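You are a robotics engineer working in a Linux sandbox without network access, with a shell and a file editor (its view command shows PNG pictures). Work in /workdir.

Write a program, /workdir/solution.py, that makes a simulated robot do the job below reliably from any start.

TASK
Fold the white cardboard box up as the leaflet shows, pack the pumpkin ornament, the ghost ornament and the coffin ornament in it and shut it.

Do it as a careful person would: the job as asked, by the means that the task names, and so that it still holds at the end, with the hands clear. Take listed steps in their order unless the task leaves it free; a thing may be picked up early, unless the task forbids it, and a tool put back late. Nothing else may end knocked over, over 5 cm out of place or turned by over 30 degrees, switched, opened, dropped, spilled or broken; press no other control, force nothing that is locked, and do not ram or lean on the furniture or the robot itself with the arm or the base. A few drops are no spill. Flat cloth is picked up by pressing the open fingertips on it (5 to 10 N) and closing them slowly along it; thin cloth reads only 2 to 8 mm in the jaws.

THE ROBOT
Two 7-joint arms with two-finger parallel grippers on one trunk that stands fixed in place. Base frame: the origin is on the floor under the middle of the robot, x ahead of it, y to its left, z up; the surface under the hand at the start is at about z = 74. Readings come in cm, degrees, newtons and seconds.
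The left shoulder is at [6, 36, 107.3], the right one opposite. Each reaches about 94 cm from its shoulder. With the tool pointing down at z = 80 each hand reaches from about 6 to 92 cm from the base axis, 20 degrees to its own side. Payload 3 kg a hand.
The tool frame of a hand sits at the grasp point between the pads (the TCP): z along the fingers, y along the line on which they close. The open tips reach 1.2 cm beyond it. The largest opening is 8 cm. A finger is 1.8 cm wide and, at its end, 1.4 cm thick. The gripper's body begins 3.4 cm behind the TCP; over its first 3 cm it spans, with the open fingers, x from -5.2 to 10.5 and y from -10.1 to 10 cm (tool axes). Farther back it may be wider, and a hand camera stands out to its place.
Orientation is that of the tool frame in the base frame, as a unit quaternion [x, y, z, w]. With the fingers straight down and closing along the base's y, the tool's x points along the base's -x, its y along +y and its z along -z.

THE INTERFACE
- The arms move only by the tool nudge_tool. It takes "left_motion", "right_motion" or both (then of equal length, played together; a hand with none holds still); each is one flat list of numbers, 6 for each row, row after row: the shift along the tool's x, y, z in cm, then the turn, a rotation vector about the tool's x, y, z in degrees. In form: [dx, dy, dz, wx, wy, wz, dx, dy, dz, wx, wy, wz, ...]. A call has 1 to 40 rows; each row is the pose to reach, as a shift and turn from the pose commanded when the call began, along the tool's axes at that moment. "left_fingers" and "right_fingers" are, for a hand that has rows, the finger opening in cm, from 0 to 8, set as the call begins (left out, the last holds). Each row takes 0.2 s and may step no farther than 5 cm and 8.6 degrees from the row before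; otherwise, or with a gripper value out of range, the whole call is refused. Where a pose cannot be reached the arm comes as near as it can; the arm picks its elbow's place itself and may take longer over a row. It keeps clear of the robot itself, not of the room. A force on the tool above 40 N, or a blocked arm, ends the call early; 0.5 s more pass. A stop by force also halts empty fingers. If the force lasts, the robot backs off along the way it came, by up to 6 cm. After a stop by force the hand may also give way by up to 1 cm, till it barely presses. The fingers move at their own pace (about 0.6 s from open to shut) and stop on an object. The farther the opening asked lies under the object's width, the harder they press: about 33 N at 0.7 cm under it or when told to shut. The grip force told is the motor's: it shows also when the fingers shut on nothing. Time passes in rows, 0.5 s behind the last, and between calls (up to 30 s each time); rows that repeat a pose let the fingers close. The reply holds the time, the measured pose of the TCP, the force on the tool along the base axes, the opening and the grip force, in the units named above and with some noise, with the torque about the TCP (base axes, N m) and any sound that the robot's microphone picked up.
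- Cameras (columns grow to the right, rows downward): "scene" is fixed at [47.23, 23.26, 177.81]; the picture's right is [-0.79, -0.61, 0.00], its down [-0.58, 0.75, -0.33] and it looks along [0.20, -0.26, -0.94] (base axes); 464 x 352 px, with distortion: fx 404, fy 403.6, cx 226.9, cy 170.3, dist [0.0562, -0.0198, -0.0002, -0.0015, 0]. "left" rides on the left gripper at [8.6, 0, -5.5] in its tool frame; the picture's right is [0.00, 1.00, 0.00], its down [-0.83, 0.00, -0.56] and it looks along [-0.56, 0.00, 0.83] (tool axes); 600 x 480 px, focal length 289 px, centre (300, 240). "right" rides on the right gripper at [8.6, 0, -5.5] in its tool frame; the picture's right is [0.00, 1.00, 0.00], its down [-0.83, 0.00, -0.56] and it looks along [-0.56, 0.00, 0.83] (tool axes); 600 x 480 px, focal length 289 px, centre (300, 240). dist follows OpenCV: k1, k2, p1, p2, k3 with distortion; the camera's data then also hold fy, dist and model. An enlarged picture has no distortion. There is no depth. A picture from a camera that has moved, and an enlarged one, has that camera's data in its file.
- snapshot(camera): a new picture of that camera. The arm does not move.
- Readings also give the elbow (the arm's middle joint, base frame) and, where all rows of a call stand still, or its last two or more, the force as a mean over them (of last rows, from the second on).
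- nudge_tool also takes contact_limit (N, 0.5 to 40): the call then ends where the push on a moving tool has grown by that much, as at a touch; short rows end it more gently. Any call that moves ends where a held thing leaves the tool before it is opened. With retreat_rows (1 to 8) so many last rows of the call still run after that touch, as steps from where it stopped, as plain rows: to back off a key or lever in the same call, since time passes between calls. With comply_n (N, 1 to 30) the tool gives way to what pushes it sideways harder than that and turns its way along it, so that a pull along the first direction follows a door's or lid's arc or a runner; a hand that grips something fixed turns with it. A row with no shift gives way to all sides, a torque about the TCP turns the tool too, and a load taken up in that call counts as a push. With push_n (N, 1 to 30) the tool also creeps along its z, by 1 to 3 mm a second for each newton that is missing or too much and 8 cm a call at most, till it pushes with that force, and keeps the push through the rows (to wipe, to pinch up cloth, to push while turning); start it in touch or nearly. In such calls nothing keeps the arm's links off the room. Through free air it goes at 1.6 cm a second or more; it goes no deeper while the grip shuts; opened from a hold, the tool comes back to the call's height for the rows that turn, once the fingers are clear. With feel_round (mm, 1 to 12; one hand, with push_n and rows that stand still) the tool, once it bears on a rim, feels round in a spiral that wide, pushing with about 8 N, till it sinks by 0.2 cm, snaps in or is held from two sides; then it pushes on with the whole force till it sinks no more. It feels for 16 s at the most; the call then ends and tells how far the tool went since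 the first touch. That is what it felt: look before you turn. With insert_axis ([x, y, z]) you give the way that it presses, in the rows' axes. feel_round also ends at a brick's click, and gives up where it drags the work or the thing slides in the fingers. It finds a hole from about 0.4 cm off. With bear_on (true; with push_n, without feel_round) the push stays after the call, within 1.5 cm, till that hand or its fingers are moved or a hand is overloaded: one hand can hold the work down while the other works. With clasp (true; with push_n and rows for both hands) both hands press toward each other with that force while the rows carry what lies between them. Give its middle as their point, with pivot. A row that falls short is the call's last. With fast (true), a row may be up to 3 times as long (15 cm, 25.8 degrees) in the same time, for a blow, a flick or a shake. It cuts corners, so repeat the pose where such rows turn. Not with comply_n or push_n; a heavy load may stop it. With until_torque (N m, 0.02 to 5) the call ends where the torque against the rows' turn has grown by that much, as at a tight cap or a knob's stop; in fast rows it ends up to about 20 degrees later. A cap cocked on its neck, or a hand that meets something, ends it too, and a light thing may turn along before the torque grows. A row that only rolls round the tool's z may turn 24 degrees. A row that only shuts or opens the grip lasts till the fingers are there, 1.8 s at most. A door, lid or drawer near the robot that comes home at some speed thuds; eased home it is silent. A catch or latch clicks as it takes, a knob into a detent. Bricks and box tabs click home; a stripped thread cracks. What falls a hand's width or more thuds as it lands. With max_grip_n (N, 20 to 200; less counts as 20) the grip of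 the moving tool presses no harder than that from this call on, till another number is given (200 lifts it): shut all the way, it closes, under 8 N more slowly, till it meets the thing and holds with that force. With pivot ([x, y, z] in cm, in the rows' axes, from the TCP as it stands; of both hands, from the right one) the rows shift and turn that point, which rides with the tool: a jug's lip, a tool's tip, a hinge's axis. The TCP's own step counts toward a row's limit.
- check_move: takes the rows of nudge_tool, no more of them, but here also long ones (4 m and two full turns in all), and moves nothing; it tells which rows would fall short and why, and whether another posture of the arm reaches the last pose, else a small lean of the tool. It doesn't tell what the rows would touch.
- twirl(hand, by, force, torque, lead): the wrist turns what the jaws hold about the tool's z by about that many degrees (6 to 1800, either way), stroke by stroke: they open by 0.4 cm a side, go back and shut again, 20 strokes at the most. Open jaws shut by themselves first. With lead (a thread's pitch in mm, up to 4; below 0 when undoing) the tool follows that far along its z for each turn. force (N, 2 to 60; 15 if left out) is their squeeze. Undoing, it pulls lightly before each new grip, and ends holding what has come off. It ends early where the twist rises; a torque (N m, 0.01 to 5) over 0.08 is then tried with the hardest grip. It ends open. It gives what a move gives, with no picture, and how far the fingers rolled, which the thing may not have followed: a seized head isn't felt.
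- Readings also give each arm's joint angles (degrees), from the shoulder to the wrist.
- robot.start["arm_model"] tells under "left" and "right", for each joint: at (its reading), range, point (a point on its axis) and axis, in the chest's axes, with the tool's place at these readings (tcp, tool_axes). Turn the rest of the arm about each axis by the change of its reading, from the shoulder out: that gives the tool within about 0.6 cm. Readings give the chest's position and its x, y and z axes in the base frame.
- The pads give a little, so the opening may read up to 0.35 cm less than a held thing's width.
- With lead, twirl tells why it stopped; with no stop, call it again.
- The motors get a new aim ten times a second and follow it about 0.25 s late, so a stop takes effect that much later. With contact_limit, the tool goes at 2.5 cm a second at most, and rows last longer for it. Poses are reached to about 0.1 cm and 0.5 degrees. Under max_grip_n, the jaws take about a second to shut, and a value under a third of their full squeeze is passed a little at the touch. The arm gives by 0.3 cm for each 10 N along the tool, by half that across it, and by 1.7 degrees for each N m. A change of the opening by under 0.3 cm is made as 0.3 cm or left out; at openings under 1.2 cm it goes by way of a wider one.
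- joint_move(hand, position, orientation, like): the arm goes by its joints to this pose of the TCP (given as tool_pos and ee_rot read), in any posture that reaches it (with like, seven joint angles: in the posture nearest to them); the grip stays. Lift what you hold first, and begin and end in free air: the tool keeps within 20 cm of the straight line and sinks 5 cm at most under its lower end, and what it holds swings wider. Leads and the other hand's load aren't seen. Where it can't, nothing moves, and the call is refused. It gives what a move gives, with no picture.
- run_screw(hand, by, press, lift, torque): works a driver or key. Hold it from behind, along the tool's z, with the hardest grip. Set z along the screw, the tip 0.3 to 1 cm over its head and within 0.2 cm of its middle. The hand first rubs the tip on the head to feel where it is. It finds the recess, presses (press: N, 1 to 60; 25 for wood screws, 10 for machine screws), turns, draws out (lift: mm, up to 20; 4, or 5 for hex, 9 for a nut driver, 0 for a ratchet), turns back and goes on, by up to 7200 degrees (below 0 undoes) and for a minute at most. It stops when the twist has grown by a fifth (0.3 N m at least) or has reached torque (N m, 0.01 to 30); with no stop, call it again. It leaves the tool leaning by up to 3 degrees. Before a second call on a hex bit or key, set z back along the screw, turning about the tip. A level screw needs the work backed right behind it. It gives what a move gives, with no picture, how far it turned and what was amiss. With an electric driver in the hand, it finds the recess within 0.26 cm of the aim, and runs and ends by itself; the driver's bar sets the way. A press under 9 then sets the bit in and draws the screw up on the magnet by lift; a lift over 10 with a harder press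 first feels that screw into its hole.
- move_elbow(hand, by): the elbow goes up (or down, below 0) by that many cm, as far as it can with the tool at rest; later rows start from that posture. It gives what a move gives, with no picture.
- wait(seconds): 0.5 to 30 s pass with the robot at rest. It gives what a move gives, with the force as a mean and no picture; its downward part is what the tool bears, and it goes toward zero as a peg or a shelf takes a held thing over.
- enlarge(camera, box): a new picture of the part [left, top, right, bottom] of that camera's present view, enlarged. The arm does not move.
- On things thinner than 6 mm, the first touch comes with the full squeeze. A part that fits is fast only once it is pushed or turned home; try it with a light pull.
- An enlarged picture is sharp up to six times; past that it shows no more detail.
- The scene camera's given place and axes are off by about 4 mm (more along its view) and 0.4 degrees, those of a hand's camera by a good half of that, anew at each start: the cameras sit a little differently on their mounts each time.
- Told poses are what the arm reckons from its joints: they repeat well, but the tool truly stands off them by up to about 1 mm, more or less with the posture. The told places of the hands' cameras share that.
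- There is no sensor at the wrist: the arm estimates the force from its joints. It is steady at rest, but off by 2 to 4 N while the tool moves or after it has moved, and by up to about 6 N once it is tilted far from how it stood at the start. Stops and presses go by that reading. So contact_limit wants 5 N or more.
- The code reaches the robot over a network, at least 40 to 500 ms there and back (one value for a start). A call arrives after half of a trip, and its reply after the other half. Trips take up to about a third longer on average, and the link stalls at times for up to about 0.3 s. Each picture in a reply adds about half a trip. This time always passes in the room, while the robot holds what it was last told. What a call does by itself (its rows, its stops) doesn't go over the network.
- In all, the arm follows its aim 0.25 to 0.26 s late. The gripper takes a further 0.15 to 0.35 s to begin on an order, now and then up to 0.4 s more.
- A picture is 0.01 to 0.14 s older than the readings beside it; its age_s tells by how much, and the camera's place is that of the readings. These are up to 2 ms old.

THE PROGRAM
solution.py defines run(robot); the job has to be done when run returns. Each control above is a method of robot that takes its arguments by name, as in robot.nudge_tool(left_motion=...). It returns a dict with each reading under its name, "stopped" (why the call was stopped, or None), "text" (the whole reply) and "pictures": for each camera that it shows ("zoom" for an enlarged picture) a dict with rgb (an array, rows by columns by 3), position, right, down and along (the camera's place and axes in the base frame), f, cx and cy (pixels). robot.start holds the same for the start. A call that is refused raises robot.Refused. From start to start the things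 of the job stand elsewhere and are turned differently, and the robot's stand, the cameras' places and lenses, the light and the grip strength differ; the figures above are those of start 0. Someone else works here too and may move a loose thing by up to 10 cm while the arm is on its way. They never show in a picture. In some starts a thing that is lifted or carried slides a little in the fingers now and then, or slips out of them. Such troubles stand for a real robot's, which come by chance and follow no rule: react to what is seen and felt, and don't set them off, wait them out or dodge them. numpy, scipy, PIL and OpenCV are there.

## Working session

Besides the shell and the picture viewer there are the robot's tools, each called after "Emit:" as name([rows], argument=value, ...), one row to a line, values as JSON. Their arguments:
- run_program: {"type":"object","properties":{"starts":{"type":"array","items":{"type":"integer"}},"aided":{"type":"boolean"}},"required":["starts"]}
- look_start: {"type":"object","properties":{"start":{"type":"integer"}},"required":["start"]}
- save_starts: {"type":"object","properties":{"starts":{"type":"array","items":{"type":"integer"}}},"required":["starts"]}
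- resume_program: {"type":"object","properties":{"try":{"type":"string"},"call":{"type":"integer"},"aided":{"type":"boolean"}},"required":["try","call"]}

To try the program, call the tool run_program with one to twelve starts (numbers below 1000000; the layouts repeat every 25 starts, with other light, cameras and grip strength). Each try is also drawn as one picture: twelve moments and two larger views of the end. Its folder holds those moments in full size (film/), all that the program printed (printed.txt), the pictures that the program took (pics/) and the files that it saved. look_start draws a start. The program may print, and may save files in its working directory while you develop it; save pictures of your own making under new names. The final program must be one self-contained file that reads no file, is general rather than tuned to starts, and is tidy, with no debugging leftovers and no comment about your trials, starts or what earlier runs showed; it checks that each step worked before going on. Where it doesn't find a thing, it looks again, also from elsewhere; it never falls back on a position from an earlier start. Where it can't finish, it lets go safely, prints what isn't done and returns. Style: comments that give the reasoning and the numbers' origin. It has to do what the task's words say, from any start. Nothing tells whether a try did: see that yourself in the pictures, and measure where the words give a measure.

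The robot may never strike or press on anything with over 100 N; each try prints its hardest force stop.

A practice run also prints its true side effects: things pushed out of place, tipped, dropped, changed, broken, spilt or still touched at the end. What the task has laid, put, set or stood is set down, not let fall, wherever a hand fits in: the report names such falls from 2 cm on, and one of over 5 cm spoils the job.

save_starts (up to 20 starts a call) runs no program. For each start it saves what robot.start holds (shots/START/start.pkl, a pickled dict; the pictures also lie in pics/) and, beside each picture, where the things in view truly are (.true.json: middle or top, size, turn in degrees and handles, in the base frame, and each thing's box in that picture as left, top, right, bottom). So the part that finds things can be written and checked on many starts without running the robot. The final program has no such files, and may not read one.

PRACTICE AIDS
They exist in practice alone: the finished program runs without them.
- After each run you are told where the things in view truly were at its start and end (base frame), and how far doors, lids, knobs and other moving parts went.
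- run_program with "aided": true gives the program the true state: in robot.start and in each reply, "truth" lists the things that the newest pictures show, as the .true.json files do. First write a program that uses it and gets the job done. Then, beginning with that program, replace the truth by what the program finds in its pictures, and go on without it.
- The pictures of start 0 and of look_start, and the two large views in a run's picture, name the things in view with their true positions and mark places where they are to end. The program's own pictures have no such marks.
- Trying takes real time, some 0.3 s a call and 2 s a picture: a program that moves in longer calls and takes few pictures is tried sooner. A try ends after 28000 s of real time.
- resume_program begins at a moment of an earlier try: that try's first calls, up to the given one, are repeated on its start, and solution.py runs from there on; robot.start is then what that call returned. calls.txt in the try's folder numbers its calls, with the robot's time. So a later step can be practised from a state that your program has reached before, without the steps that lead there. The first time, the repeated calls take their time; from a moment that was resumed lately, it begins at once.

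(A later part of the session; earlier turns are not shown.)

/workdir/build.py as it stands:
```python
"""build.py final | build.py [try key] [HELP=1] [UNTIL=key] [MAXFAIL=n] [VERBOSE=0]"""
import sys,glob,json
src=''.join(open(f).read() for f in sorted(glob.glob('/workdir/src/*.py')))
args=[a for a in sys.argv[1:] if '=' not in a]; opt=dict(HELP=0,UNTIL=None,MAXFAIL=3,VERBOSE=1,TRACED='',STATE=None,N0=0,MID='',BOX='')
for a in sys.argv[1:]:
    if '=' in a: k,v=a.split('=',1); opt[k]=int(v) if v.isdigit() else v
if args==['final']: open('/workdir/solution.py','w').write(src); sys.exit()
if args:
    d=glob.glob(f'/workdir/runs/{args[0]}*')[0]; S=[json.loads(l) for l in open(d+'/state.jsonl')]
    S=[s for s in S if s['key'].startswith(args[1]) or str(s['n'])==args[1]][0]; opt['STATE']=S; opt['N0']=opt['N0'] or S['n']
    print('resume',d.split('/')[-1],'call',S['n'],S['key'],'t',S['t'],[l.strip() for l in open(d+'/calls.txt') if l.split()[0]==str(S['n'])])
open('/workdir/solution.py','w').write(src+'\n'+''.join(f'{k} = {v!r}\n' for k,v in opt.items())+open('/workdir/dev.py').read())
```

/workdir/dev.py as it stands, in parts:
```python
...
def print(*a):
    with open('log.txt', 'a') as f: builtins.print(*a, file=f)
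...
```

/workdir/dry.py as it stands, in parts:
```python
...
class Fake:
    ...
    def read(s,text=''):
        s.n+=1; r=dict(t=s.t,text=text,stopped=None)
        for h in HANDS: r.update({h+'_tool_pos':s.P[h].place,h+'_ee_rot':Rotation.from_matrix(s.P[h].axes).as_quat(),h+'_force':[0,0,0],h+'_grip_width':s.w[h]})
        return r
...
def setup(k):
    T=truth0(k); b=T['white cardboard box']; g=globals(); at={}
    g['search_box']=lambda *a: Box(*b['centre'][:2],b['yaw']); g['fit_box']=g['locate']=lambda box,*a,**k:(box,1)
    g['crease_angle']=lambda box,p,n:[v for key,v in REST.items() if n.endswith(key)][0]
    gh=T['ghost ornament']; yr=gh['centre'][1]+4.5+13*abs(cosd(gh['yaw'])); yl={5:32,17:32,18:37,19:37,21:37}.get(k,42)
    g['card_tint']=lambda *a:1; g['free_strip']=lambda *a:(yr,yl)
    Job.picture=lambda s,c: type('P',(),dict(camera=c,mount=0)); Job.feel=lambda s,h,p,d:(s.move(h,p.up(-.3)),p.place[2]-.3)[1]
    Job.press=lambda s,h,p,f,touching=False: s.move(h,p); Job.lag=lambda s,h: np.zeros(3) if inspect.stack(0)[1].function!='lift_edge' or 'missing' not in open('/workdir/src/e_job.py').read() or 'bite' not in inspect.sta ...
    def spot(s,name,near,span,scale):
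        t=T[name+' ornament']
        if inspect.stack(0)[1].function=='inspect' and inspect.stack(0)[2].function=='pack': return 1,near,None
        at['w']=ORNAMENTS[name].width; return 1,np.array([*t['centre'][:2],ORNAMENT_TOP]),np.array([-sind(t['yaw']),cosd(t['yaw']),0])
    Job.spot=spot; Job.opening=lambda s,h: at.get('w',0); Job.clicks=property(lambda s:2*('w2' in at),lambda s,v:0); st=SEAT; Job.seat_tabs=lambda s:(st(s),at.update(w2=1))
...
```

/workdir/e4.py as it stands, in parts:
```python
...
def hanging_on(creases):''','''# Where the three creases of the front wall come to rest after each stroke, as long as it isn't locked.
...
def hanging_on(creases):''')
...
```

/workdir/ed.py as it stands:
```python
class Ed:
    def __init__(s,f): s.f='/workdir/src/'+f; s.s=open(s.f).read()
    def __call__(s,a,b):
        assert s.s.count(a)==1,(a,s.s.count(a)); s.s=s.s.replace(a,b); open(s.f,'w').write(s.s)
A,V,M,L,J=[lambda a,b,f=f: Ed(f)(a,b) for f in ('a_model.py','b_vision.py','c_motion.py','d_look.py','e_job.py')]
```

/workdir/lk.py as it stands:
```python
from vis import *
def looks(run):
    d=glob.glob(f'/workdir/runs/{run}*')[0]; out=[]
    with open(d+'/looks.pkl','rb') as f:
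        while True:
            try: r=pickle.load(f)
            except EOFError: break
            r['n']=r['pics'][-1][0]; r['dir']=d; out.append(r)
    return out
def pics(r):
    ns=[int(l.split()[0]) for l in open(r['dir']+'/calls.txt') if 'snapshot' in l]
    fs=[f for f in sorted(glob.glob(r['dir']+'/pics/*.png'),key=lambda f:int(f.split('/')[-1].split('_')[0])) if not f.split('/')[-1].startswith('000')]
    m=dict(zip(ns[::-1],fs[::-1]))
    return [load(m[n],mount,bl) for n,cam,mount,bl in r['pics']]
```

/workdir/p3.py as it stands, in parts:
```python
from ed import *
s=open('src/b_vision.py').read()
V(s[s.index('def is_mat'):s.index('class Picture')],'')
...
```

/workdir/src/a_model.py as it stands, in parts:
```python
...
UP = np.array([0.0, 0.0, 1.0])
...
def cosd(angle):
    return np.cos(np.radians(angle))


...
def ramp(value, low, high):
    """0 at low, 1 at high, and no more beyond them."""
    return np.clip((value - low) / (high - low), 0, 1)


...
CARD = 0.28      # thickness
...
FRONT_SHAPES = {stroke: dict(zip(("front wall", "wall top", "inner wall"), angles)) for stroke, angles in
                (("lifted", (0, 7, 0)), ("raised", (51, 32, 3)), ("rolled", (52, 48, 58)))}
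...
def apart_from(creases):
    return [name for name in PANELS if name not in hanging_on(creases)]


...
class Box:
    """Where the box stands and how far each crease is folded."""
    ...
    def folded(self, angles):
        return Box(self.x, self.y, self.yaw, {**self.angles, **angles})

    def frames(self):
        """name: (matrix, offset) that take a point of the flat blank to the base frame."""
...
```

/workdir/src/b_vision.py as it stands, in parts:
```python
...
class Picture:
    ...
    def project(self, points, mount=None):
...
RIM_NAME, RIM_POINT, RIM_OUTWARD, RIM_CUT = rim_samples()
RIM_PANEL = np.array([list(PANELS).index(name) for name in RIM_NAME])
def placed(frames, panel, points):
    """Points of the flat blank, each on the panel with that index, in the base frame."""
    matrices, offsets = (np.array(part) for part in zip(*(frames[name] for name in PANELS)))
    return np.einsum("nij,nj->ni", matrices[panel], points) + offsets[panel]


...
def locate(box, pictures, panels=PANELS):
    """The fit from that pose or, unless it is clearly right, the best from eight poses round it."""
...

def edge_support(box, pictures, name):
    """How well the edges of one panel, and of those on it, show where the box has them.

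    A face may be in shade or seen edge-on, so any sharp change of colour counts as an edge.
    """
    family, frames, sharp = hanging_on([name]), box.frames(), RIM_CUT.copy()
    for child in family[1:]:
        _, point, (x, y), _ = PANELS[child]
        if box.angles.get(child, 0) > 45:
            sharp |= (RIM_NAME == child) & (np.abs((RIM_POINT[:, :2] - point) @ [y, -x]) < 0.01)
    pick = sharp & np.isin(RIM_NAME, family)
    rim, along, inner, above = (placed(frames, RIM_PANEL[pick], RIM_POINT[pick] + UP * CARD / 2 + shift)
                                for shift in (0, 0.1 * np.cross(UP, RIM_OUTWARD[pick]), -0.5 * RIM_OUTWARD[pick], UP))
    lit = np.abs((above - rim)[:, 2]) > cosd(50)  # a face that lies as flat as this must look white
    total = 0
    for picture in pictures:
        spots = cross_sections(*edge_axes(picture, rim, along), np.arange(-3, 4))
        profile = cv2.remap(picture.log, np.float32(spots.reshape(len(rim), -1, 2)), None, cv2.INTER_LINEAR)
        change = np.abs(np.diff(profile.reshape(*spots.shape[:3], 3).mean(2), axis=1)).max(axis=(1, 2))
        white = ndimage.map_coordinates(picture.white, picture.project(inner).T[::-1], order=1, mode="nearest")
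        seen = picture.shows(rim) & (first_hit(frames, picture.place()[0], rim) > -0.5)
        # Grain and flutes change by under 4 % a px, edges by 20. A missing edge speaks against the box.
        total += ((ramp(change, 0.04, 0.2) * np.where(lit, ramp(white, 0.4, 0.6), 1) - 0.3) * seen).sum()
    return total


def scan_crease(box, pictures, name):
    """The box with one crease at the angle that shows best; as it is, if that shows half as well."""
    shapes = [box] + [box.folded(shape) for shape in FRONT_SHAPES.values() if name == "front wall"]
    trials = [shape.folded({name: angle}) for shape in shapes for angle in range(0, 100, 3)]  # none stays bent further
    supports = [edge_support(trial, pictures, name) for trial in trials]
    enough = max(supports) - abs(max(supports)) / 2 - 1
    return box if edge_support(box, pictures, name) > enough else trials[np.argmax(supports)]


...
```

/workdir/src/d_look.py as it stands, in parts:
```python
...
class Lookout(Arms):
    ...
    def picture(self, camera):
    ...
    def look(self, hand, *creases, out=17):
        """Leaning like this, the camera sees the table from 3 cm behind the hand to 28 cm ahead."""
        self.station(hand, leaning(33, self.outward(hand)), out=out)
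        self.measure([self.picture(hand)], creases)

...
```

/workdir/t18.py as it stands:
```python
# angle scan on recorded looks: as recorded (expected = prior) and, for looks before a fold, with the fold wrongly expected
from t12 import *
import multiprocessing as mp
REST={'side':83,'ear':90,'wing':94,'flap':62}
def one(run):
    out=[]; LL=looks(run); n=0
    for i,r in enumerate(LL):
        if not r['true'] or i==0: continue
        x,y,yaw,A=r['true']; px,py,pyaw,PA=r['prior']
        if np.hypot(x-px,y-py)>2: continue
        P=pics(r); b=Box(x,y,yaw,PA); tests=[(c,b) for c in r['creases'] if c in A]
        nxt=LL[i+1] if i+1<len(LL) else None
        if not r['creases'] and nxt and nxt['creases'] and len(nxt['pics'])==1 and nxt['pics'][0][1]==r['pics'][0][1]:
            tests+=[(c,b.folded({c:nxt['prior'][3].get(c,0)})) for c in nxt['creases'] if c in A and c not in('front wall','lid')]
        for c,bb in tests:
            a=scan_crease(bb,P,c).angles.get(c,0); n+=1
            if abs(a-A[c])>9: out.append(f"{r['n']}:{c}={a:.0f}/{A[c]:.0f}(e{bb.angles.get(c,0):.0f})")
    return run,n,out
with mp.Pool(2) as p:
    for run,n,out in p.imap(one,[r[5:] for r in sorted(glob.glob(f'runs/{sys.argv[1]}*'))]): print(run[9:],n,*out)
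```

View /workdir/v/a.png

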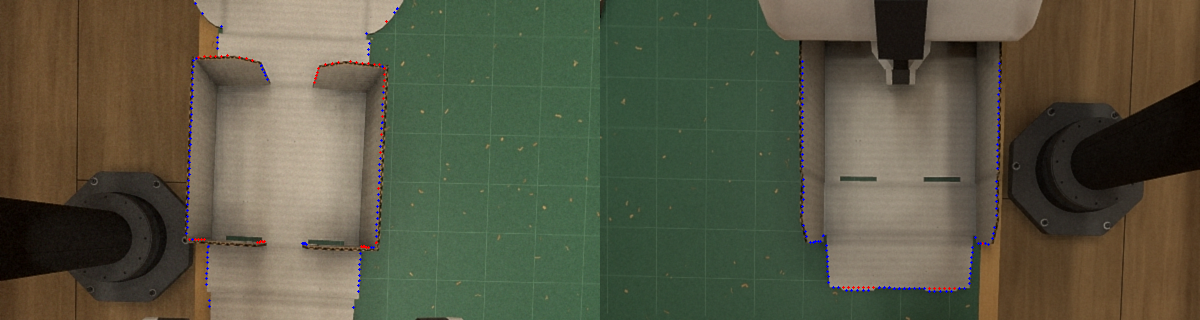

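```bash
cd /workdir && cat > t19.py <<'EOF'
from t12 import *
src=open('src/b_vision.py').read(); a=src.index('def edge_support'); b=src.index('def scan_crease')
exec(src[a:b].replace('edge_support','dbg').replace("    return total","        print(np.round(change[seen],2),np.round(white[seen],2))"))
r=[r for r in looks('057_start170') if r['n']==279][0]; x,y,yaw,A=r['true']; b=Box(x,y,yaw,A); print(r['true'][:3]); dbg(b,pics(r),'front wall')
for run,n,c in (('057_start117',173,'near front ear'),('057_start111',161,'near back ear')):
  r=[r for r in looks(run) if r['n']==n][0]; x,y,yaw,A=r['true']
  for b in (Box(x,y,yaw,A),locate(Box(*r['prior']),pics(r),apart_from([c]))[0]):
    print(np.round([b.x-x,b.y-y,b.yaw-yaw],2),[round(edge_support(b.folded({c:a}),pics(r),c)) for a in range(0,100,6)])
EOF
python3 t19.py
```

```text
(59.6, 9.3, -1.0)
[0.31 0.31 0.29 0.28 0.31 0.29 0.26 0.17 0.16 0.18 0.18 0.21 0.25 0.23 0.2  0.21 0.03 0.02 0.02 0.03 0.02 0.02 0.02 0.03 0.03 0.03 0.03 0.02 0.03 0.03 0.03
 0.03 0.03 0.03 0.03 0.03 0.03 0.03 0.02 0.03 0.04 0.03 0.03 0.03 0.03 0.04 0.03 0.03 0.02 0.03 0.02 0.02 0.01 0.02 0.02 0.02 0.02 0.04 0.02 0.02 0.02 0.03
 0.02 0.03 0.02 0.03 0.03 0.02 0.02 0.02 0.02 0.02 0.32 0.2  0.27] [1.   0.95 0.94 0.9  0.85 0.8  0.73 0.62 0.56 0.62 0.69 0.73 0.78 0.78 0.77 0.83 0.88 0.89 0.86 0.84 0.83 0.85 0.85 0.86 0.87 0.85 0.86 0.82 0.82 0.78 0.78
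 0.78 0.76 0.72 0.7  0.69 0.69 0.71 0.75 0.75 0.74 0.71 0.7  0.69 0.7  0.7  0.71 0.72 0.74 0.74 0.7  0.67 0.68 0.68 0.7  0.73 0.77 0.76 0.78 0.81 0.82 0.84
 0.84 0.86 0.85 0.84 0.85 0.82 0.82 0.84 0.88 0.88 0.89 0.67 0.75]
[0. 0. 0.] [7, 3, -4, -4, -6, -3, -3, -4, -4, -4, -4, -7, -4, -2, 1, 3, -4]
[0.03 0.   0.25] [6, 3, -3, -5, -6, -3, -3, -3, -4, -4, -4, -7, -5, -3, 1, 2, -4]
[0. 0. 0.] [7, 7, 2, 1, 0, -1, -1, -2, -3, -2, -3, -5, -3, -2, 0, 8, 9]
[-0.12  0.09 -0.22] [3, 7, 2, 0, 0, -1, -1, -2, -3, -3, -3, -5, -3, -2, 1, 9, 9]
```

```bash
cd /workdir && cat > e5.py <<'EOF'
from ed import *
V('''    family, frames, sharp = hanging_on([name]), box.frames(), RIM_CUT.copy()
''','''    family, frames = hanging_on([name]), box.frames()
    sharp = RIM_CUT & ((RIM_NAME != "wall top") | (box.angles.get("wall top", 0) > 45))
''')
J("self.look(worker, *ears)","self.look(worker, *ears, out=23)  # so that they are not seen edge-on")
EOF
python3 e5.py; python3 t18.py "05[57]" | grep : | cut -c1-200; cp src/b_vision.py /tmp/bv.py; cat > e6.py <<'EOF'
from ed import *
V('''    rim, along, inner, above = (placed(frames, RIM_PANEL[pick], RIM_POINT[pick] + UP * CARD / 2 + shift)
                                for shift in (0, 0.1 * np.cross(UP, RIM_OUTWARD[pick]), -0.5 * RIM_OUTWARD[pick], UP))
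    lit = np.abs((above - rim)[:, 2]) > cosd(50)  # a face that lies as flat as this must look white
''','''    rim, along = (placed(frames, RIM_PANEL[pick], RIM_POINT[pick] + UP * CARD / 2 + shift)
                  for shift in (0, 0.1 * np.cross(UP, RIM_OUTWARD[pick])))
''')
V('''        white = ndimage.map_coordinates(picture.white, picture.project(inner).T[::-1], order=1, mode="nearest")
''','')
V(" * np.where(lit, ramp(white, 0.4, 0.6), 1) - 0.3"," - 0.3")
EOF
python3 e6.py; echo without; python3 t18.py "05[57]" | grep : | cut -c1-200
```

```text
104 21 48:near side=15/0(e83)
108 21 48:near side=15/0(e83)
128 17 48:near side=18/0(e83)
112 13 49:near side=12/0(e83)
117 24 173:near front ear=90/-1(e90)
121 21 47:near side=15/0(e83)
124 21 48:near side=27/0(e83)
170 22 279:front wall=90/0(e90) 302:wall top=88/5(e88) 302:inner wall=91/-0(e91) 328:wall top=88/5(e88) 328:inner wall=91/-0(e91) 354:wall top=88/5(e88) 354:inner wall=91/-0(e91)
172 21 496:back wall=24/-0(e0) 527:lid=78/94(e92)
without
104 21 48:near side=15/0(e83)
108 21 48:near side=15/0(e83)
128 17 48:near side=18/0(e83)
112 13 49:near side=12/0(e83)
117 24 173:near front ear=90/-1(e90)
121 21 47:near side=15/0(e83)
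124 21 48:near side=27/0(e83)
170 22 279:front wall=90/0(e90) 302:wall top=88/5(e88) 302:inner wall=91/-0(e91) 328:wall top=88/5(e88) 328:inner wall=91/-0(e91) 354:wall top=88/5(e88) 354:inner wall=91/-0(e91)
172 21 496:back wall=24/-0(e0) 527:lid=78/94(e92)
```

```bash
cd /workdir && sed -i 's/crease_angle/scan_crease/g' dry.py; timeout 550 python3 dry.py 13 2>&1 | grep -v "^   " | tail -5 | cut -c1-200; python3 build.py HELP=0 VERBOSE=0 MAXFAIL=3; python3 -m pyflakes src/../solution.py 2>&1 | head
```

```text
  File "<string>", line 1094, in raise_side
  File "<string>", line 743, in park
  File "<string>", line 706, in move
  File "/workdir/dry.py", line 55, in nudge_tool
AttributeError: 'int' object has no attribute 'corners'
python3.13: No module named pyflakes
```

```bash
cd /workdir && sed -n 1,200p dry.py | grep -n "scan_crease\|locate\|measure\|def feel" | cut -c1-220
```

```text
69:    g['search_box']=lambda *a: Box(*b['centre'][:2],b['yaw']); g['fit_box']=g['locate']=lambda box,*a,**k:(box,1)
70:    g['scan_crease']=lambda box,p,n:[v for key,v in REST.items() if n.endswith(key)][0]
```

```bash
cd /workdir && sed -i "70s/.*/    g['scan_crease']=lambda box,p,n:box/" dry.py && timeout 550 python3 dry.py 13 0 2>&1 | cut -c1-130 | head -60
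```

```text
Trying to lock the front wall: the front wall sprang open
Trying to lock the front wall: the front wall sprang open
Trying to lock the front wall: the front wall sprang open
Trying to lock the front wall: the front wall sprang open
Not done: lock the front wall; fold the flap and the wings; pack the ghost; pack the coffin; pack the pumpkin; shut the lid; take 
start 13 calls 370 t 790 strip [-12.  42.] end [61.  10.5 74. ]
   arms 6.7 @bend_inward<raise_side<raise_sides
   body|far side 0.2 @fold_ears
   body|near side 0.2 @fold_ears
   hands cam|block 1.7 @fold_ear<fold_ears
   arms 4.6 @fold_ear<fold_ears
   hands block|cam 1.7 @fold_ear<fold_ears
   arms 4.9 @square_sides<lock_front_wall
   body|far side 0.2 @square_sides<lock_front_wall
   body|near side 0.2 @square_sides<lock_front_wall
   arms 4.9 @station<look<lock_front_wall
   body|near tab 0.0 @roll_front_wall<lock_front_wall
   body|inner wall 0.0 @roll_front_wall<lock_front_wall
   hands block|body 0.5 @roll_front_wall<lock_front_wall
   arms 3.2 @roll_front_wall<lock_front_wall
   hands body|body 0.3 @roll_front_wall<lock_front_wall
   hands block|body 0.5 @seat_tabs<lock_front_wall
   arms 3.5 @seat_tabs<lock_front_wall
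   body|inner wall 0.0 @seat_tabs<lock_front_wall
   body|near tab 0.0 @seat_tabs<lock_front_wall
Trying to lock the front wall: the front wall sprang open
Trying to lock the front wall: the front wall sprang open
Trying to lock the front wall: the front wall sprang open
Trying to lock the front wall: the front wall sprang open
Not done: lock the front wall; fold the flap and the wings; pack the ghost; pack the coffin; pack the pumpkin; shut the lid; take 
start 0 calls 370 t 783 strip [-15.7  42. ] end [61.  19.5 74. ]
   arms 6.7 @bend_inward<raise_side<raise_sides
   body|far side 0.2 @fold_ears
   body|near side 0.2 @fold_ears
   arms 5.0 @fold_ear<fold_ears
   hands block|cam 1.7 @fold_ear<fold_ears
   hands cam|block 1.7 @fold_ear<fold_ears
   body|far side 0.2 @square_sides<lock_front_wall
   body|near side 0.2 @square_sides<lock_front_wall
   body|near tab 0.0 @roll_front_wall<lock_front_wall
   body|inner wall 0.0 @roll_front_wall<lock_front_wall
   hands body|block 1.0 @roll_front_wall<lock_front_wall
   hands body|body 0.3 @roll_front_wall<lock_front_wall
   arms 5.7 @roll_front_wall<lock_front_wall
   hands body|block 0.6 @seat_tabs<lock_front_wall
   arms 5.8 @seat_tabs<lock_front_wall
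   body|inner wall 0.0 @seat_tabs<lock_front_wall
   body|near tab 0.0 @seat_tabs<lock_front_wall
```

Emit:
run_program(starts=[188,195,197,136,137,139,135,153,155,157,126,125], aided=true)

```text
start 188: the program ran to its end; ended at 1057 s after 536 calls; force stops 0; side effects: none; picture: runs/058_start188/film.png
truly, at the start (base frame, cm): white cardboard box middle [71.7, 7.2, 74.1], turned 1.0 degrees; pumpkin ornament middle [60.6, -19.1, 75.8], turned -83.0 degrees; white cardboard box inside top [71.7, 7.4, 74.3], turned 1.0 degrees; ghost ornament middle [69.2, -18.1, 75.8], turned -83.0 degrees; coffin ornament middle [77.9, -17.0, 75.8], turned -83.0 degrees; white cardboard box left back ear middle [61.5, 17.7, 74.1], turned to 0.0 degrees (shut 90.0, open 0.0); white cardboard box left side middle [61.6, 7.1, 74.1], turned to -0.0 degrees (shut 90.0, open 0.0); white cardboard box back wall middle [71.6, 17.9, 74.1], turned to -0.0 degrees (shut 90.0, open 0.0); white cardboard box left lid wing middle [62.4, 28.2, 74.1], turned to 0.0 degrees (shut 90.0, open 0.0); white cardboard box lid middle [71.5, 28.0, 74.1], turned to 0.0 degrees (shut 90.0, open 0.0); ornament board middle [69.2, -18.1, 74.4], turned -83.0 degrees; white cardboard box left front ear middle [61.7, -3.6, 74.1], turned to -0.0 degrees (shut 90.0, open 0.0); pumpkin lid middle [78.6, -36.5, 77.7], turned -90.0 degrees; white cardboard box right back ear middle [81.7, 17.9, 74.1], turned to 0.0 degrees (shut 90.0, open 0.0); white cardboard box front wall middle [71.8, -3.4, 74.1], turned to -0.0 degrees (shut 90.0, open 0.0); white cardboard box right side middle [81.8, 7.3, 74.1], turned to -0.0 degrees (shut 90.0, open 0.0)
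truly, at the end (base frame, cm): white cardboard box inside top [63.5, 0.7, 74.3], turned 0.0 degrees; folded orange t-shirt middle [70.6, 54.6, 77.1], turned -89.0 degrees; folded orange t-shirt middle [71.6, 55.0, 75.0], turned -91.0 degrees
truly, parts that move: white cardboard box left back ear turns from 90 (shut) to 0 (open) degrees: 0 at the start, -17.3 to 157.9 on the way, 89.5 at the end; white cardboard box left side turns from 90 (shut) to 0 (open) degrees: -0 at the start, -0 to 144 on the way, 89.5 at the end; white cardboard box back wall turns from 90 (shut) to 0 (open) degrees: -0 at the start, -0.2 to 90.5 on the way, 87.5 at the end; white cardboard box left lid wing turns from 90 (shut) to 0 (open) degrees: 0 at the start, 0 to 162.2 on the way, 89.6 at the end; white cardboard box lid turns from 90 (shut) to 0 (open) degrees: 0 at the start, -0.6 to 94.2 on the way, 94.1 at the end; white cardboard box left front ear turns from 90 (shut) to 0 (open) degrees: -0 at the start, -17 to 159.9 on the way, 89.6 at the end; white cardboard box right back ear turns from 90 (shut) to 0 (open) degrees: 0 at the start, -12.2 to 159.3 on the way, 89.5 at the end; white cardboard box front wall turns from 90 (shut) to 0 (open) degrees: -0 at the start, -0.1 to 90.7 on the way, 89.4 at the end

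start 195: the program ran to its end; ended at 1139 s after 535 calls; force stops 0; side effects: none; picture: runs/058_start195/film.png
truly, at the start (base frame, cm): white cardboard box middle [68.1, 6.1, 74.1], turned 43.0 degrees; pumpkin ornament middle [78.6, -20.7, 75.8], turned 91.0 degrees; white cardboard box inside top [68.0, 6.2, 74.3], turned 43.0 degrees; ghost ornament middle [70.0, -20.9, 75.8], turned 91.0 degrees; coffin ornament middle [61.2, -21.0, 75.8], turned 91.0 degrees; white cardboard box left back ear middle [53.5, 6.9, 74.1], turned to 0.0 degrees (shut 90.0, open 0.0); white cardboard box left lid wing middle [47.1, 15.2, 74.1], turned to 0.0 degrees (shut 90.0, open 0.0); white cardboard box lid middle [53.9, 21.2, 74.1], turned to -0.0 degrees (shut 90.0, open 0.0); white cardboard box back wall middle [60.8, 13.8, 74.1], turned to -0.0 degrees (shut 90.0, open 0.0); white cardboard box left side middle [60.7, -0.9, 74.1], turned to 0.0 degrees (shut 90.0, open 0.0); white cardboard box lid flap middle [47.3, 28.2, 74.1], turned to -0.0 degrees (shut 90.0, open 0.0); white cardboard box right lid wing middle [60.3, 27.6, 74.1], turned to 0.0 degrees (shut 90.0, open 0.0); white cardboard box right back ear middle [68.2, 20.7, 74.1], turned to 0.0 degrees (shut 90.0, open 0.0); ornament board middle [70.0, -20.9, 74.4], turned 91.0 degrees; white cardboard box right side middle [75.5, 13.0, 74.1], turned to -0.0 degrees (shut 90.0, open 0.0); white cardboard box left front ear middle [68.1, -8.7, 74.1], turned to -0.0 degrees (shut 90.0, open 0.0)
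truly, at the end (base frame, cm): white cardboard box inside top [63.6, -2.7, 74.3], turned 1.0 degrees; folded orange t-shirt middle [70.6, 54.6, 77.1], turned -89.0 degrees; folded orange t-shirt middle [71.6, 55.0, 75.0], turned -91.0 degrees
truly, parts that move: white cardboard box left back ear turns from 90 (shut) to 0 (open) degrees: 0 at the start, -11 to 158.1 on the way, 89.5 at the end; white cardboard box left lid wing turns from 90 (shut) to 0 (open) degrees: 0 at the start, 0 to 162.7 on the way, 89.7 at the end; white cardboard box lid turns from 90 (shut) to 0 (open) degrees: -0 at the start, -0.7 to 94.7 on the way, 94.6 at the end; white cardboard box back wall turns from 90 (shut) to 0 (open) degrees: -0 at the start, -0.2 to 90.5 on the way, 87.6 at the end; white cardboard box left side turns from 90 (shut) to 0 (open) degrees: 0 at the start, 0 to 141.4 on the way, 89.6 at the end; white cardboard box lid flap turns from 90 (shut) to 0 (open) degrees: -0 at the start, -0 to 110.5 on the way, 85.1 at the end; white cardboard box right lid wing turns from 90 (shut) to 0 (open) degrees: 0 at the start, 0 to 164.6 on the way, 94.6 at the end; white cardboard box right back ear turns from 90 (shut) to 0 (open) degrees: 0 at the start, -12.3 to 158 on the way, 89.5 at the end

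start 197: the program ran to its end; ended at 1211 s after 595 calls; force stops 0; side effects: none; picture: runs/058_start197/film.png
truly, at the start (base frame, cm): white cardboard box middle [71.0, 11.6, 74.1], turned 18.0 degrees; pumpkin ornament middle [64.0, -24.3, 75.8], turned -68.0 degrees; white cardboard box inside top [70.9, 11.8, 74.3], turned 18.0 degrees; ghost ornament middle [72.0, -21.2, 75.8], turned -68.0 degrees; coffin ornament middle [80.2, -17.9, 75.8], turned -68.0 degrees; white cardboard box left back ear middle [58.0, 18.4, 74.1], turned to 0.0 degrees (shut 90.0, open 0.0); white cardboard box left lid wing middle [55.7, 28.7, 74.1], turned to 0.0 degrees (shut 90.0, open 0.0); white cardboard box left side middle [61.4, 8.4, 74.1], turned to -0.0 degrees (shut 90.0, open 0.0); white cardboard box back wall middle [67.6, 21.7, 74.1], turned to -0.0 degrees (shut 90.0, open 0.0); white cardboard box lid middle [64.4, 31.3, 74.1], turned to 0.0 degrees (shut 90.0, open 0.0); white cardboard box lid flap middle [61.3, 40.4, 74.1], turned to 0.0 degrees (shut 90.0, open 0.0); white cardboard box right lid wing middle [72.9, 34.5, 74.1], turned to 0.0 degrees (shut 90.0, open 0.0); pumpkin lid middle [78.6, -36.5, 77.7], turned -90.0 degrees; white cardboard box left front ear middle [64.8, -1.8, 74.1], turned to -0.0 degrees (shut 90.0, open 0.0); white cardboard box right back ear middle [77.2, 24.8, 74.1], turned to 0.0 degrees (shut 90.0, open 0.0); ornament board middle [72.0, -21.2, 74.4], turned -68.0 degrees
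truly, at the end (base frame, cm): white cardboard box middle [63.6, -2.1, 74.1], turned 1.0 degrees; white cardboard box inside top [63.6, -1.9, 74.3], turned 1.0 degrees; folded orange t-shirt middle [70.6, 54.6, 77.1], turned -89.0 degrees; folded orange t-shirt middle [71.6, 55.0, 75.0], turned -91.0 degrees
truly, parts that move: white cardboard box left back ear turns from 90 (shut) to 0 (open) degrees: 0 at the start, -14.4 to 160.5 on the way, 89.6 at the end; white cardboard box left lid wing turns from 90 (shut) to 0 (open) degrees: 0 at the start, 0 to 162.6 on the way, 89.6 at the end; white cardboard box left side turns from 90 (shut) to 0 (open) degrees: -0 at the start, -0 to 143 on the way, 89.5 at the end; white cardboard box back wall turns from 90 (shut) to 0 (open) degrees: -0 at the start, -0.4 to 90.5 on the way, 87.6 at the end; white cardboard box lid turns from 90 (shut) to 0 (open) degrees: 0 at the start, -0.6 to 94.2 on the way, 94.2 at the end; white cardboard box lid flap turns from 90 (shut) to 0 (open) degrees: 0 at the start, 0 to 111.8 on the way, 85.6 at the end; white cardboard box right lid wing turns from 90 (shut) to 0 (open) degrees: 0 at the start, 0 to 163.5 on the way, 94.3 at the end; white cardboard box left front ear turns from 90 (shut) to 0 (open) degrees: -0 at the start, -14.1 to 158.8 on the way, 89.6 at the end

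start 136: the program ran to its end; ended at 1150 s after 541 calls; force stops 0; side effects: none; picture: runs/058_start136/film.png
truly, at the start (base frame, cm): white cardboard box middle [67.1, 22.7, 74.1], turned 174.0 degrees; pumpkin ornament middle [58.1, -20.2, 75.8], turned -88.0 degrees; white cardboard box inside top [67.1, 22.5, 74.3], turned 174.0 degrees; ghost ornament middle [66.7, -19.9, 75.8], turned -88.0 degrees; coffin ornament middle [75.5, -19.6, 75.8], turned -88.0 degrees; ornament board middle [66.7, -19.9, 74.4], turned -88.0 degrees; white cardboard box lid flap middle [63.9, -7.5, 74.1], turned to 0.0 degrees (shut 90.0, open 0.0); pumpkin lid middle [78.6, -36.5, 77.7], turned -90.0 degrees; white cardboard box lid middle [64.9, 2.1, 74.1], turned to 0.0 degrees (shut 90.0, open 0.0); white cardboard box right lid wing middle [55.9, 2.7, 74.1], turned to 0.0 degrees (shut 90.0, open 0.0); white cardboard box right front ear middle [58.1, 34.4, 74.1], turned to -0.0 degrees (shut 90.0, open 0.0); white cardboard box right side middle [57.0, 23.7, 74.1], turned to -0.0 degrees (shut 90.0, open 0.0); white cardboard box left lid wing middle [73.9, 0.8, 74.1], turned to 0.0 degrees (shut 90.0, open 0.0); plywood bat middle [85.8, -36.5, 77.6], turned -90.0 degrees; white cardboard box front wall middle [68.2, 33.3, 74.1], turned to -0.0 degrees (shut 90.0, open 0.0); white cardboard box wall top middle [68.5, 36.0, 74.1], turned to -0.0 degrees (shut 90.0, open 0.0)
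truly, at the end (base frame, cm): white cardboard box middle [59.0, 17.7, 74.1], turned -180.0 degrees; white cardboard box inside top [59.0, 17.5, 74.3], turned -180.0 degrees; ghost ornament middle [62.2, 15.3, 75.2], turned -87.0 degrees; coffin ornament middle [55.8, 15.2, 75.2], turned -91.0 degrees; white cardboard box wall top middle [59.0, 25.6, 79.1], turned to 86.4 degrees (shut 90.0, open 0.0); white cardboard box front wall middle [59.0, 25.9, 76.6], turned to 89.4 degrees (shut 90.0, open 0.0); white cardboard box inner wall middle [59.0, 25.2, 76.7], turned to 92.7 degrees (shut 90.0, open 0.0); white cardboard box lid flap middle [59.0, 24.7, 76.6], turned to 85.4 degrees (shut 90.0, open 0.0); white cardboard box right side middle [51.3, 17.7, 76.6], turned to 89.5 degrees (shut 90.0, open 0.0); white cardboard box right lid wing middle [51.8, 17.2, 76.9], turned to 89.9 degrees (shut 90.0, open 0.0); white cardboard box lid middle [59.0, 17.0, 78.8], turned to 94.3 degrees (shut 90.0, open 0.0); folded orange t-shirt middle [70.6, 54.5, 77.1], turned -89.0 degrees; white cardboard box right back ear middle [54.1, 9.9, 76.6], turned to 89.6 degrees (shut 90.0, open 0.0); folded orange t-shirt middle [71.6, 54.9, 75.0], turned -91.0 degrees; white cardboard box left side middle [66.7, 17.8, 76.6], turned to 89.5 degrees (shut 90.0, open 0.0); ornament board middle [66.7, -19.9, 74.4], turned -88.0 degrees
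truly, parts that move: white cardboard box lid flap turns from 90 (shut) to 0 (open) degrees: 0 at the start, 0 to 110.6 on the way, 85.4 at the end; white cardboard box lid turns from 90 (shut) to 0 (open) degrees: 0 at the start, -0.7 to 94.3 on the way, 94.3 at the end; white cardboard box right lid wing turns from 90 (shut) to 0 (open) degrees: 0 at the start, 0 to 166.5 on the way, 89.9 at the end; white cardboard box right front ear turns from 90 (shut) to 0 (open) degrees: -0 at the start, -14.5 to 158.8 on the way, 89.6 at the end; white cardboard box right side turns from 90 (shut) to 0 (open) degrees: -0 at the start, -0 to 143.1 on the way, 89.5 at the end; white cardboard box left lid wing turns from 90 (shut) to 0 (open) degrees: 0 at the start, 0 to 164.4 on the way, 94.8 at the end; white cardboard box front wall turns from 90 (shut) to 0 (open) degrees: -0 at the start, -0 to 90.6 on the way, 89.4 at the end; white cardboard box wall top turns from 90 (shut) to 0 (open) degrees: -0 at the start, -0 to 89.2 on the way, 86.4 at the end

start 137: the program ran to its end; ended at 1128 s after 602 calls; force stops 0; side effects: none; picture: runs/058_start137/film.png
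truly, at the start (base frame, cm): white cardboard box middle [73.1, 16.3, 74.1], turned 151.0 degrees; pumpkin ornament middle [62.3, -21.7, 75.8], turned -99.0 degrees; white cardboard box inside top [73.0, 16.2, 74.3], turned 151.0 degrees; ghost ornament middle [70.8, -23.0, 75.8], turned -99.0 degrees; coffin ornament middle [79.4, -24.4, 75.8], turned -99.0 degrees; white cardboard box right side middle [64.2, 21.2, 74.1], turned to -0.0 degrees (shut 90.0, open 0.0); white cardboard box right front ear middle [69.4, 30.6, 74.1], turned to -0.0 degrees (shut 90.0, open 0.0); white cardboard box front wall middle [78.2, 25.7, 74.1], turned to -0.0 degrees (shut 90.0, open 0.0); white cardboard box right back ear middle [59.2, 11.9, 74.1], turned to 0.0 degrees (shut 90.0, open 0.0); white cardboard box wall top middle [79.6, 28.1, 74.1], turned to -0.0 degrees (shut 90.0, open 0.0); white cardboard box back wall middle [68.0, 7.0, 74.1], turned to -0.0 degrees (shut 90.0, open 0.0); white cardboard box inner wall middle [80.9, 30.5, 74.1], turned to 0.0 degrees (shut 90.0, open 0.0); white cardboard box left side middle [82.0, 11.5, 74.1], turned to -0.0 degrees (shut 90.0, open 0.0); white cardboard box left front ear middle [87.1, 20.9, 74.1], turned to -0.0 degrees (shut 90.0, open 0.0); ornament board middle [70.8, -23.0, 74.4], turned -99.0 degrees; white cardboard box right lid wing middle [55.0, 2.3, 74.1], turned to 0.0 degrees (shut 90.0, open 0.0)
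truly, at the end (base frame, cm): white cardboard box middle [60.5, 16.3, 74.1], turned 180.0 degrees; white cardboard box inside top [60.5, 16.1, 74.3], turned 180.0 degrees; ghost ornament middle [63.6, 13.9, 75.2], turned -92.0 degrees; coffin ornament middle [57.3, 13.7, 75.2], turned -88.0 degrees; white cardboard box wall top middle [60.5, 24.2, 79.1], turned to 86.0 degrees (shut 90.0, open 0.0); white cardboard box front wall middle [60.5, 24.5, 76.6], turned to 89.4 degrees (shut 90.0, open 0.0); white cardboard box inner wall middle [60.5, 23.8, 76.7], turned to 93.1 degrees (shut 90.0, open 0.0); white cardboard box right side middle [52.8, 16.3, 76.6], turned to 89.5 degrees (shut 90.0, open 0.0); white cardboard box right lid wing middle [53.3, 16.0, 76.9], turned to 89.7 degrees (shut 90.0, open 0.0); white cardboard box lid middle [60.5, 15.7, 78.8], turned to 93.2 degrees (shut 90.0, open 0.0); folded orange t-shirt middle [70.6, 54.6, 77.1], turned -89.0 degrees; folded orange t-shirt middle [71.6, 55.0, 75.0], turned -91.0 degrees; white cardboard box right back ear middle [55.6, 8.5, 76.6], turned to 90.1 degrees (shut 90.0, open 0.0)
truly, parts that move: white cardboard box right side turns from 90 (shut) to 0 (open) degrees: -0 at the start, -0 to 143.5 on the way, 89.5 at the end; white cardboard box right front ear turns from 90 (shut) to 0 (open) degrees: -0 at the start, -15.4 to 160 on the way, 89.6 at the end; white cardboard box front wall turns from 90 (shut) to 0 (open) degrees: -0 at the start, -0 to 90.6 on the way, 89.4 at the end; white cardboard box right back ear turns from 90 (shut) to 0 (open) degrees: 0 at the start, -16.1 to 159.7 on the way, 90.1 at the end; white cardboard box wall top turns from 90 (shut) to 0 (open) degrees: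 -0 at the start, -0 to 88.6 on the way, 86 at the end; white cardboard box back wall turns from 90 (shut) to 0 (open) degrees: -0 at the start, -0.5 to 90.5 on the way, 88.5 at the end; white cardboard box inner wall turns from 90 (shut) to 0 (open) degrees: 0 at the start, 0 to 110.2 on the way, 93.1 at the end; white cardboard box left side turns from 90 (shut) to 0 (open) degrees: -0 at the start, -0 to 141.8 on the way, 89.4 at the end

start 139: the program ran to its end; ended at 1171 s after 548 calls; force stops 0; side effects: none; picture: runs/058_start139/film.png
truly, at the start (base frame, cm): white cardboard box middle [65.5, 20.1, 74.1], turned 170.0 degrees; pumpkin ornament middle [63.8, -20.9, 75.8], turned -84.0 degrees; white cardboard box inside top [65.5, 19.9, 74.3], turned 170.0 degrees; ghost ornament middle [72.4, -20.0, 75.8], turned -84.0 degrees; coffin ornament middle [81.1, -19.1, 75.8], turned -84.0 degrees; white cardboard box right side middle [55.6, 21.9, 74.1], turned to -0.0 degrees (shut 90.0, open 0.0); white cardboard box right front ear middle [57.5, 32.5, 74.1], turned to -0.0 degrees (shut 90.0, open 0.0); white cardboard box front wall middle [67.5, 30.6, 74.1], turned to -0.0 degrees (shut 90.0, open 0.0); white cardboard box wall top middle [68.0, 33.3, 74.1], turned to -0.0 degrees (shut 90.0, open 0.0); white cardboard box right back ear middle [53.7, 11.5, 74.1], turned to 0.0 degrees (shut 90.0, open 0.0); white cardboard box inner wall middle [68.5, 36.0, 74.1], turned to 0.0 degrees (shut 90.0, open 0.0); white cardboard box lid flap middle [60.0, -9.8, 74.1], turned to 0.0 degrees (shut 90.0, open 0.0); white cardboard box back wall middle [63.6, 9.7, 74.1], turned to -0.0 degrees (shut 90.0, open 0.0); ornament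 board middle [72.4, -20.0, 74.4], turned -84.0 degrees; white cardboard box left side middle [75.5, 18.3, 74.1], turned to -0.0 degrees (shut 90.0, open 0.0); white cardboard box left front ear middle [77.4, 28.8, 74.1], turned to -0.0 degrees (shut 90.0, open 0.0)
truly, at the end (base frame, cm): white cardboard box middle [59.4, 17.6, 74.1], turned -180.0 degrees; white cardboard box inside top [59.4, 17.4, 74.3], turned -180.0 degrees; ghost ornament middle [62.6, 15.3, 75.2], turned -88.0 degrees; coffin ornament middle [56.2, 15.2, 75.2], turned -89.0 degrees; white cardboard box wall top middle [59.4, 25.4, 79.1], turned to 88.3 degrees (shut 90.0, open 0.0); white cardboard box front wall middle [59.4, 25.7, 76.6], turned to 89.4 degrees (shut 90.0, open 0.0); white cardboard box inner wall middle [59.4, 25.0, 76.7], turned to 90.9 degrees (shut 90.0, open 0.0); white cardboard box right side middle [51.7, 17.6, 76.6], turned to 89.5 degrees (shut 90.0, open 0.0); white cardboard box right lid wing middle [52.2, 17.2, 76.9], turned to 89.6 degrees (shut 90.0, open 0.0); white cardboard box lid middle [59.4, 16.9, 78.8], turned to 93.4 degrees (shut 90.0, open 0.0); folded orange t-shirt middle [70.6, 54.6, 77.1], turned -89.0 degrees; white cardboard box right back ear middle [54.5, 9.7, 76.6], turned to 89.9 degrees (shut 90.0, open 0.0); folded orange t-shirt middle [71.6, 55.0, 75.0], turned -91.0 degrees; white cardboard box left side middle [67.1, 17.6, 76.6], turned to 89.4 degrees (shut 90.0, open 0.0)
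truly, parts that move: white cardboard box right side turns from 90 (shut) to 0 (open) degrees: -0 at the start, -0 to 142.9 on the way, 89.5 at the end; white cardboard box right front ear turns from 90 (shut) to 0 (open) degrees: -0 at the start, -14 to 159.1 on the way, 89.6 at the end; white cardboard box front wall turns from 90 (shut) to 0 (open) degrees: -0 at the start, -0 to 90.7 on the way, 89.4 at the end; white cardboard box wall top turns from 90 (shut) to 0 (open) degrees: -0 at the start, -0 to 97.7 on the way, 88.3 at the end; white cardboard box right back ear turns from 90 (shut) to 0 (open) degrees: 0 at the start, -14.3 to 158.1 on the way, 89.9 at the end; white cardboard box inner wall turns from 90 (shut) to 0 (open) degrees: 0 at the start, 0 to 106.5 on the way, 90.9 at the end; white cardboard box lid flap turns from 90 (shut) to 0 (open) degrees: 0 at the start, 0 to 110.2 on the way, 86.5 at the end; white cardboard box back wall turns from 90 (shut) to 0 (open) degrees: -0 at the start, -0.2 to 90.5 on the way, 88.3 at the end

start 135: the program ran to its end; ended at 1224 s after 547 calls; force stops 0; side effects: none; picture: runs/058_start135/film.png
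truly, at the start (base frame, cm): white cardboard box middle [74.2, 13.9, 74.1], turned 156.0 degrees; pumpkin ornament middle [64.1, -22.3, 75.8], turned -95.0 degrees; white cardboard box inside top [74.1, 13.7, 74.3], turned 156.0 degrees; ghost ornament middle [72.6, -23.1, 75.8], turned -95.0 degrees; coffin ornament middle [81.4, -23.8, 75.8], turned -95.0 degrees; white cardboard box right side middle [65.0, 18.0, 74.1], turned to -0.0 degrees (shut 90.0, open 0.0); white cardboard box right front ear middle [69.4, 27.8, 74.1], turned to -0.0 degrees (shut 90.0, open 0.0); white cardboard box right back ear middle [60.6, 8.4, 74.1], turned to 0.0 degrees (shut 90.0, open 0.0); white cardboard box front wall middle [78.6, 23.5, 74.1], turned to -0.0 degrees (shut 90.0, open 0.0); white cardboard box wall top middle [79.7, 26.1, 74.1], turned to -0.0 degrees (shut 90.0, open 0.0); white cardboard box lid flap middle [61.6, -13.8, 74.1], turned to 0.0 degrees (shut 90.0, open 0.0); white cardboard box back wall middle [69.8, 4.2, 74.1], turned to -0.0 degrees (shut 90.0, open 0.0); white cardboard box inner wall middle [80.9, 28.6, 74.1], turned to 0.0 degrees (shut 90.0, open 0.0); ornament board middle [72.6, -23.1, 74.4], turned -95.0 degrees; white cardboard box right lid wing middle [57.2, -1.5, 74.1], turned to 0.0 degrees (shut 90.0, open 0.0); pumpkin lid middle [78.6, -36.5, 77.7], turned -90.0 degrees
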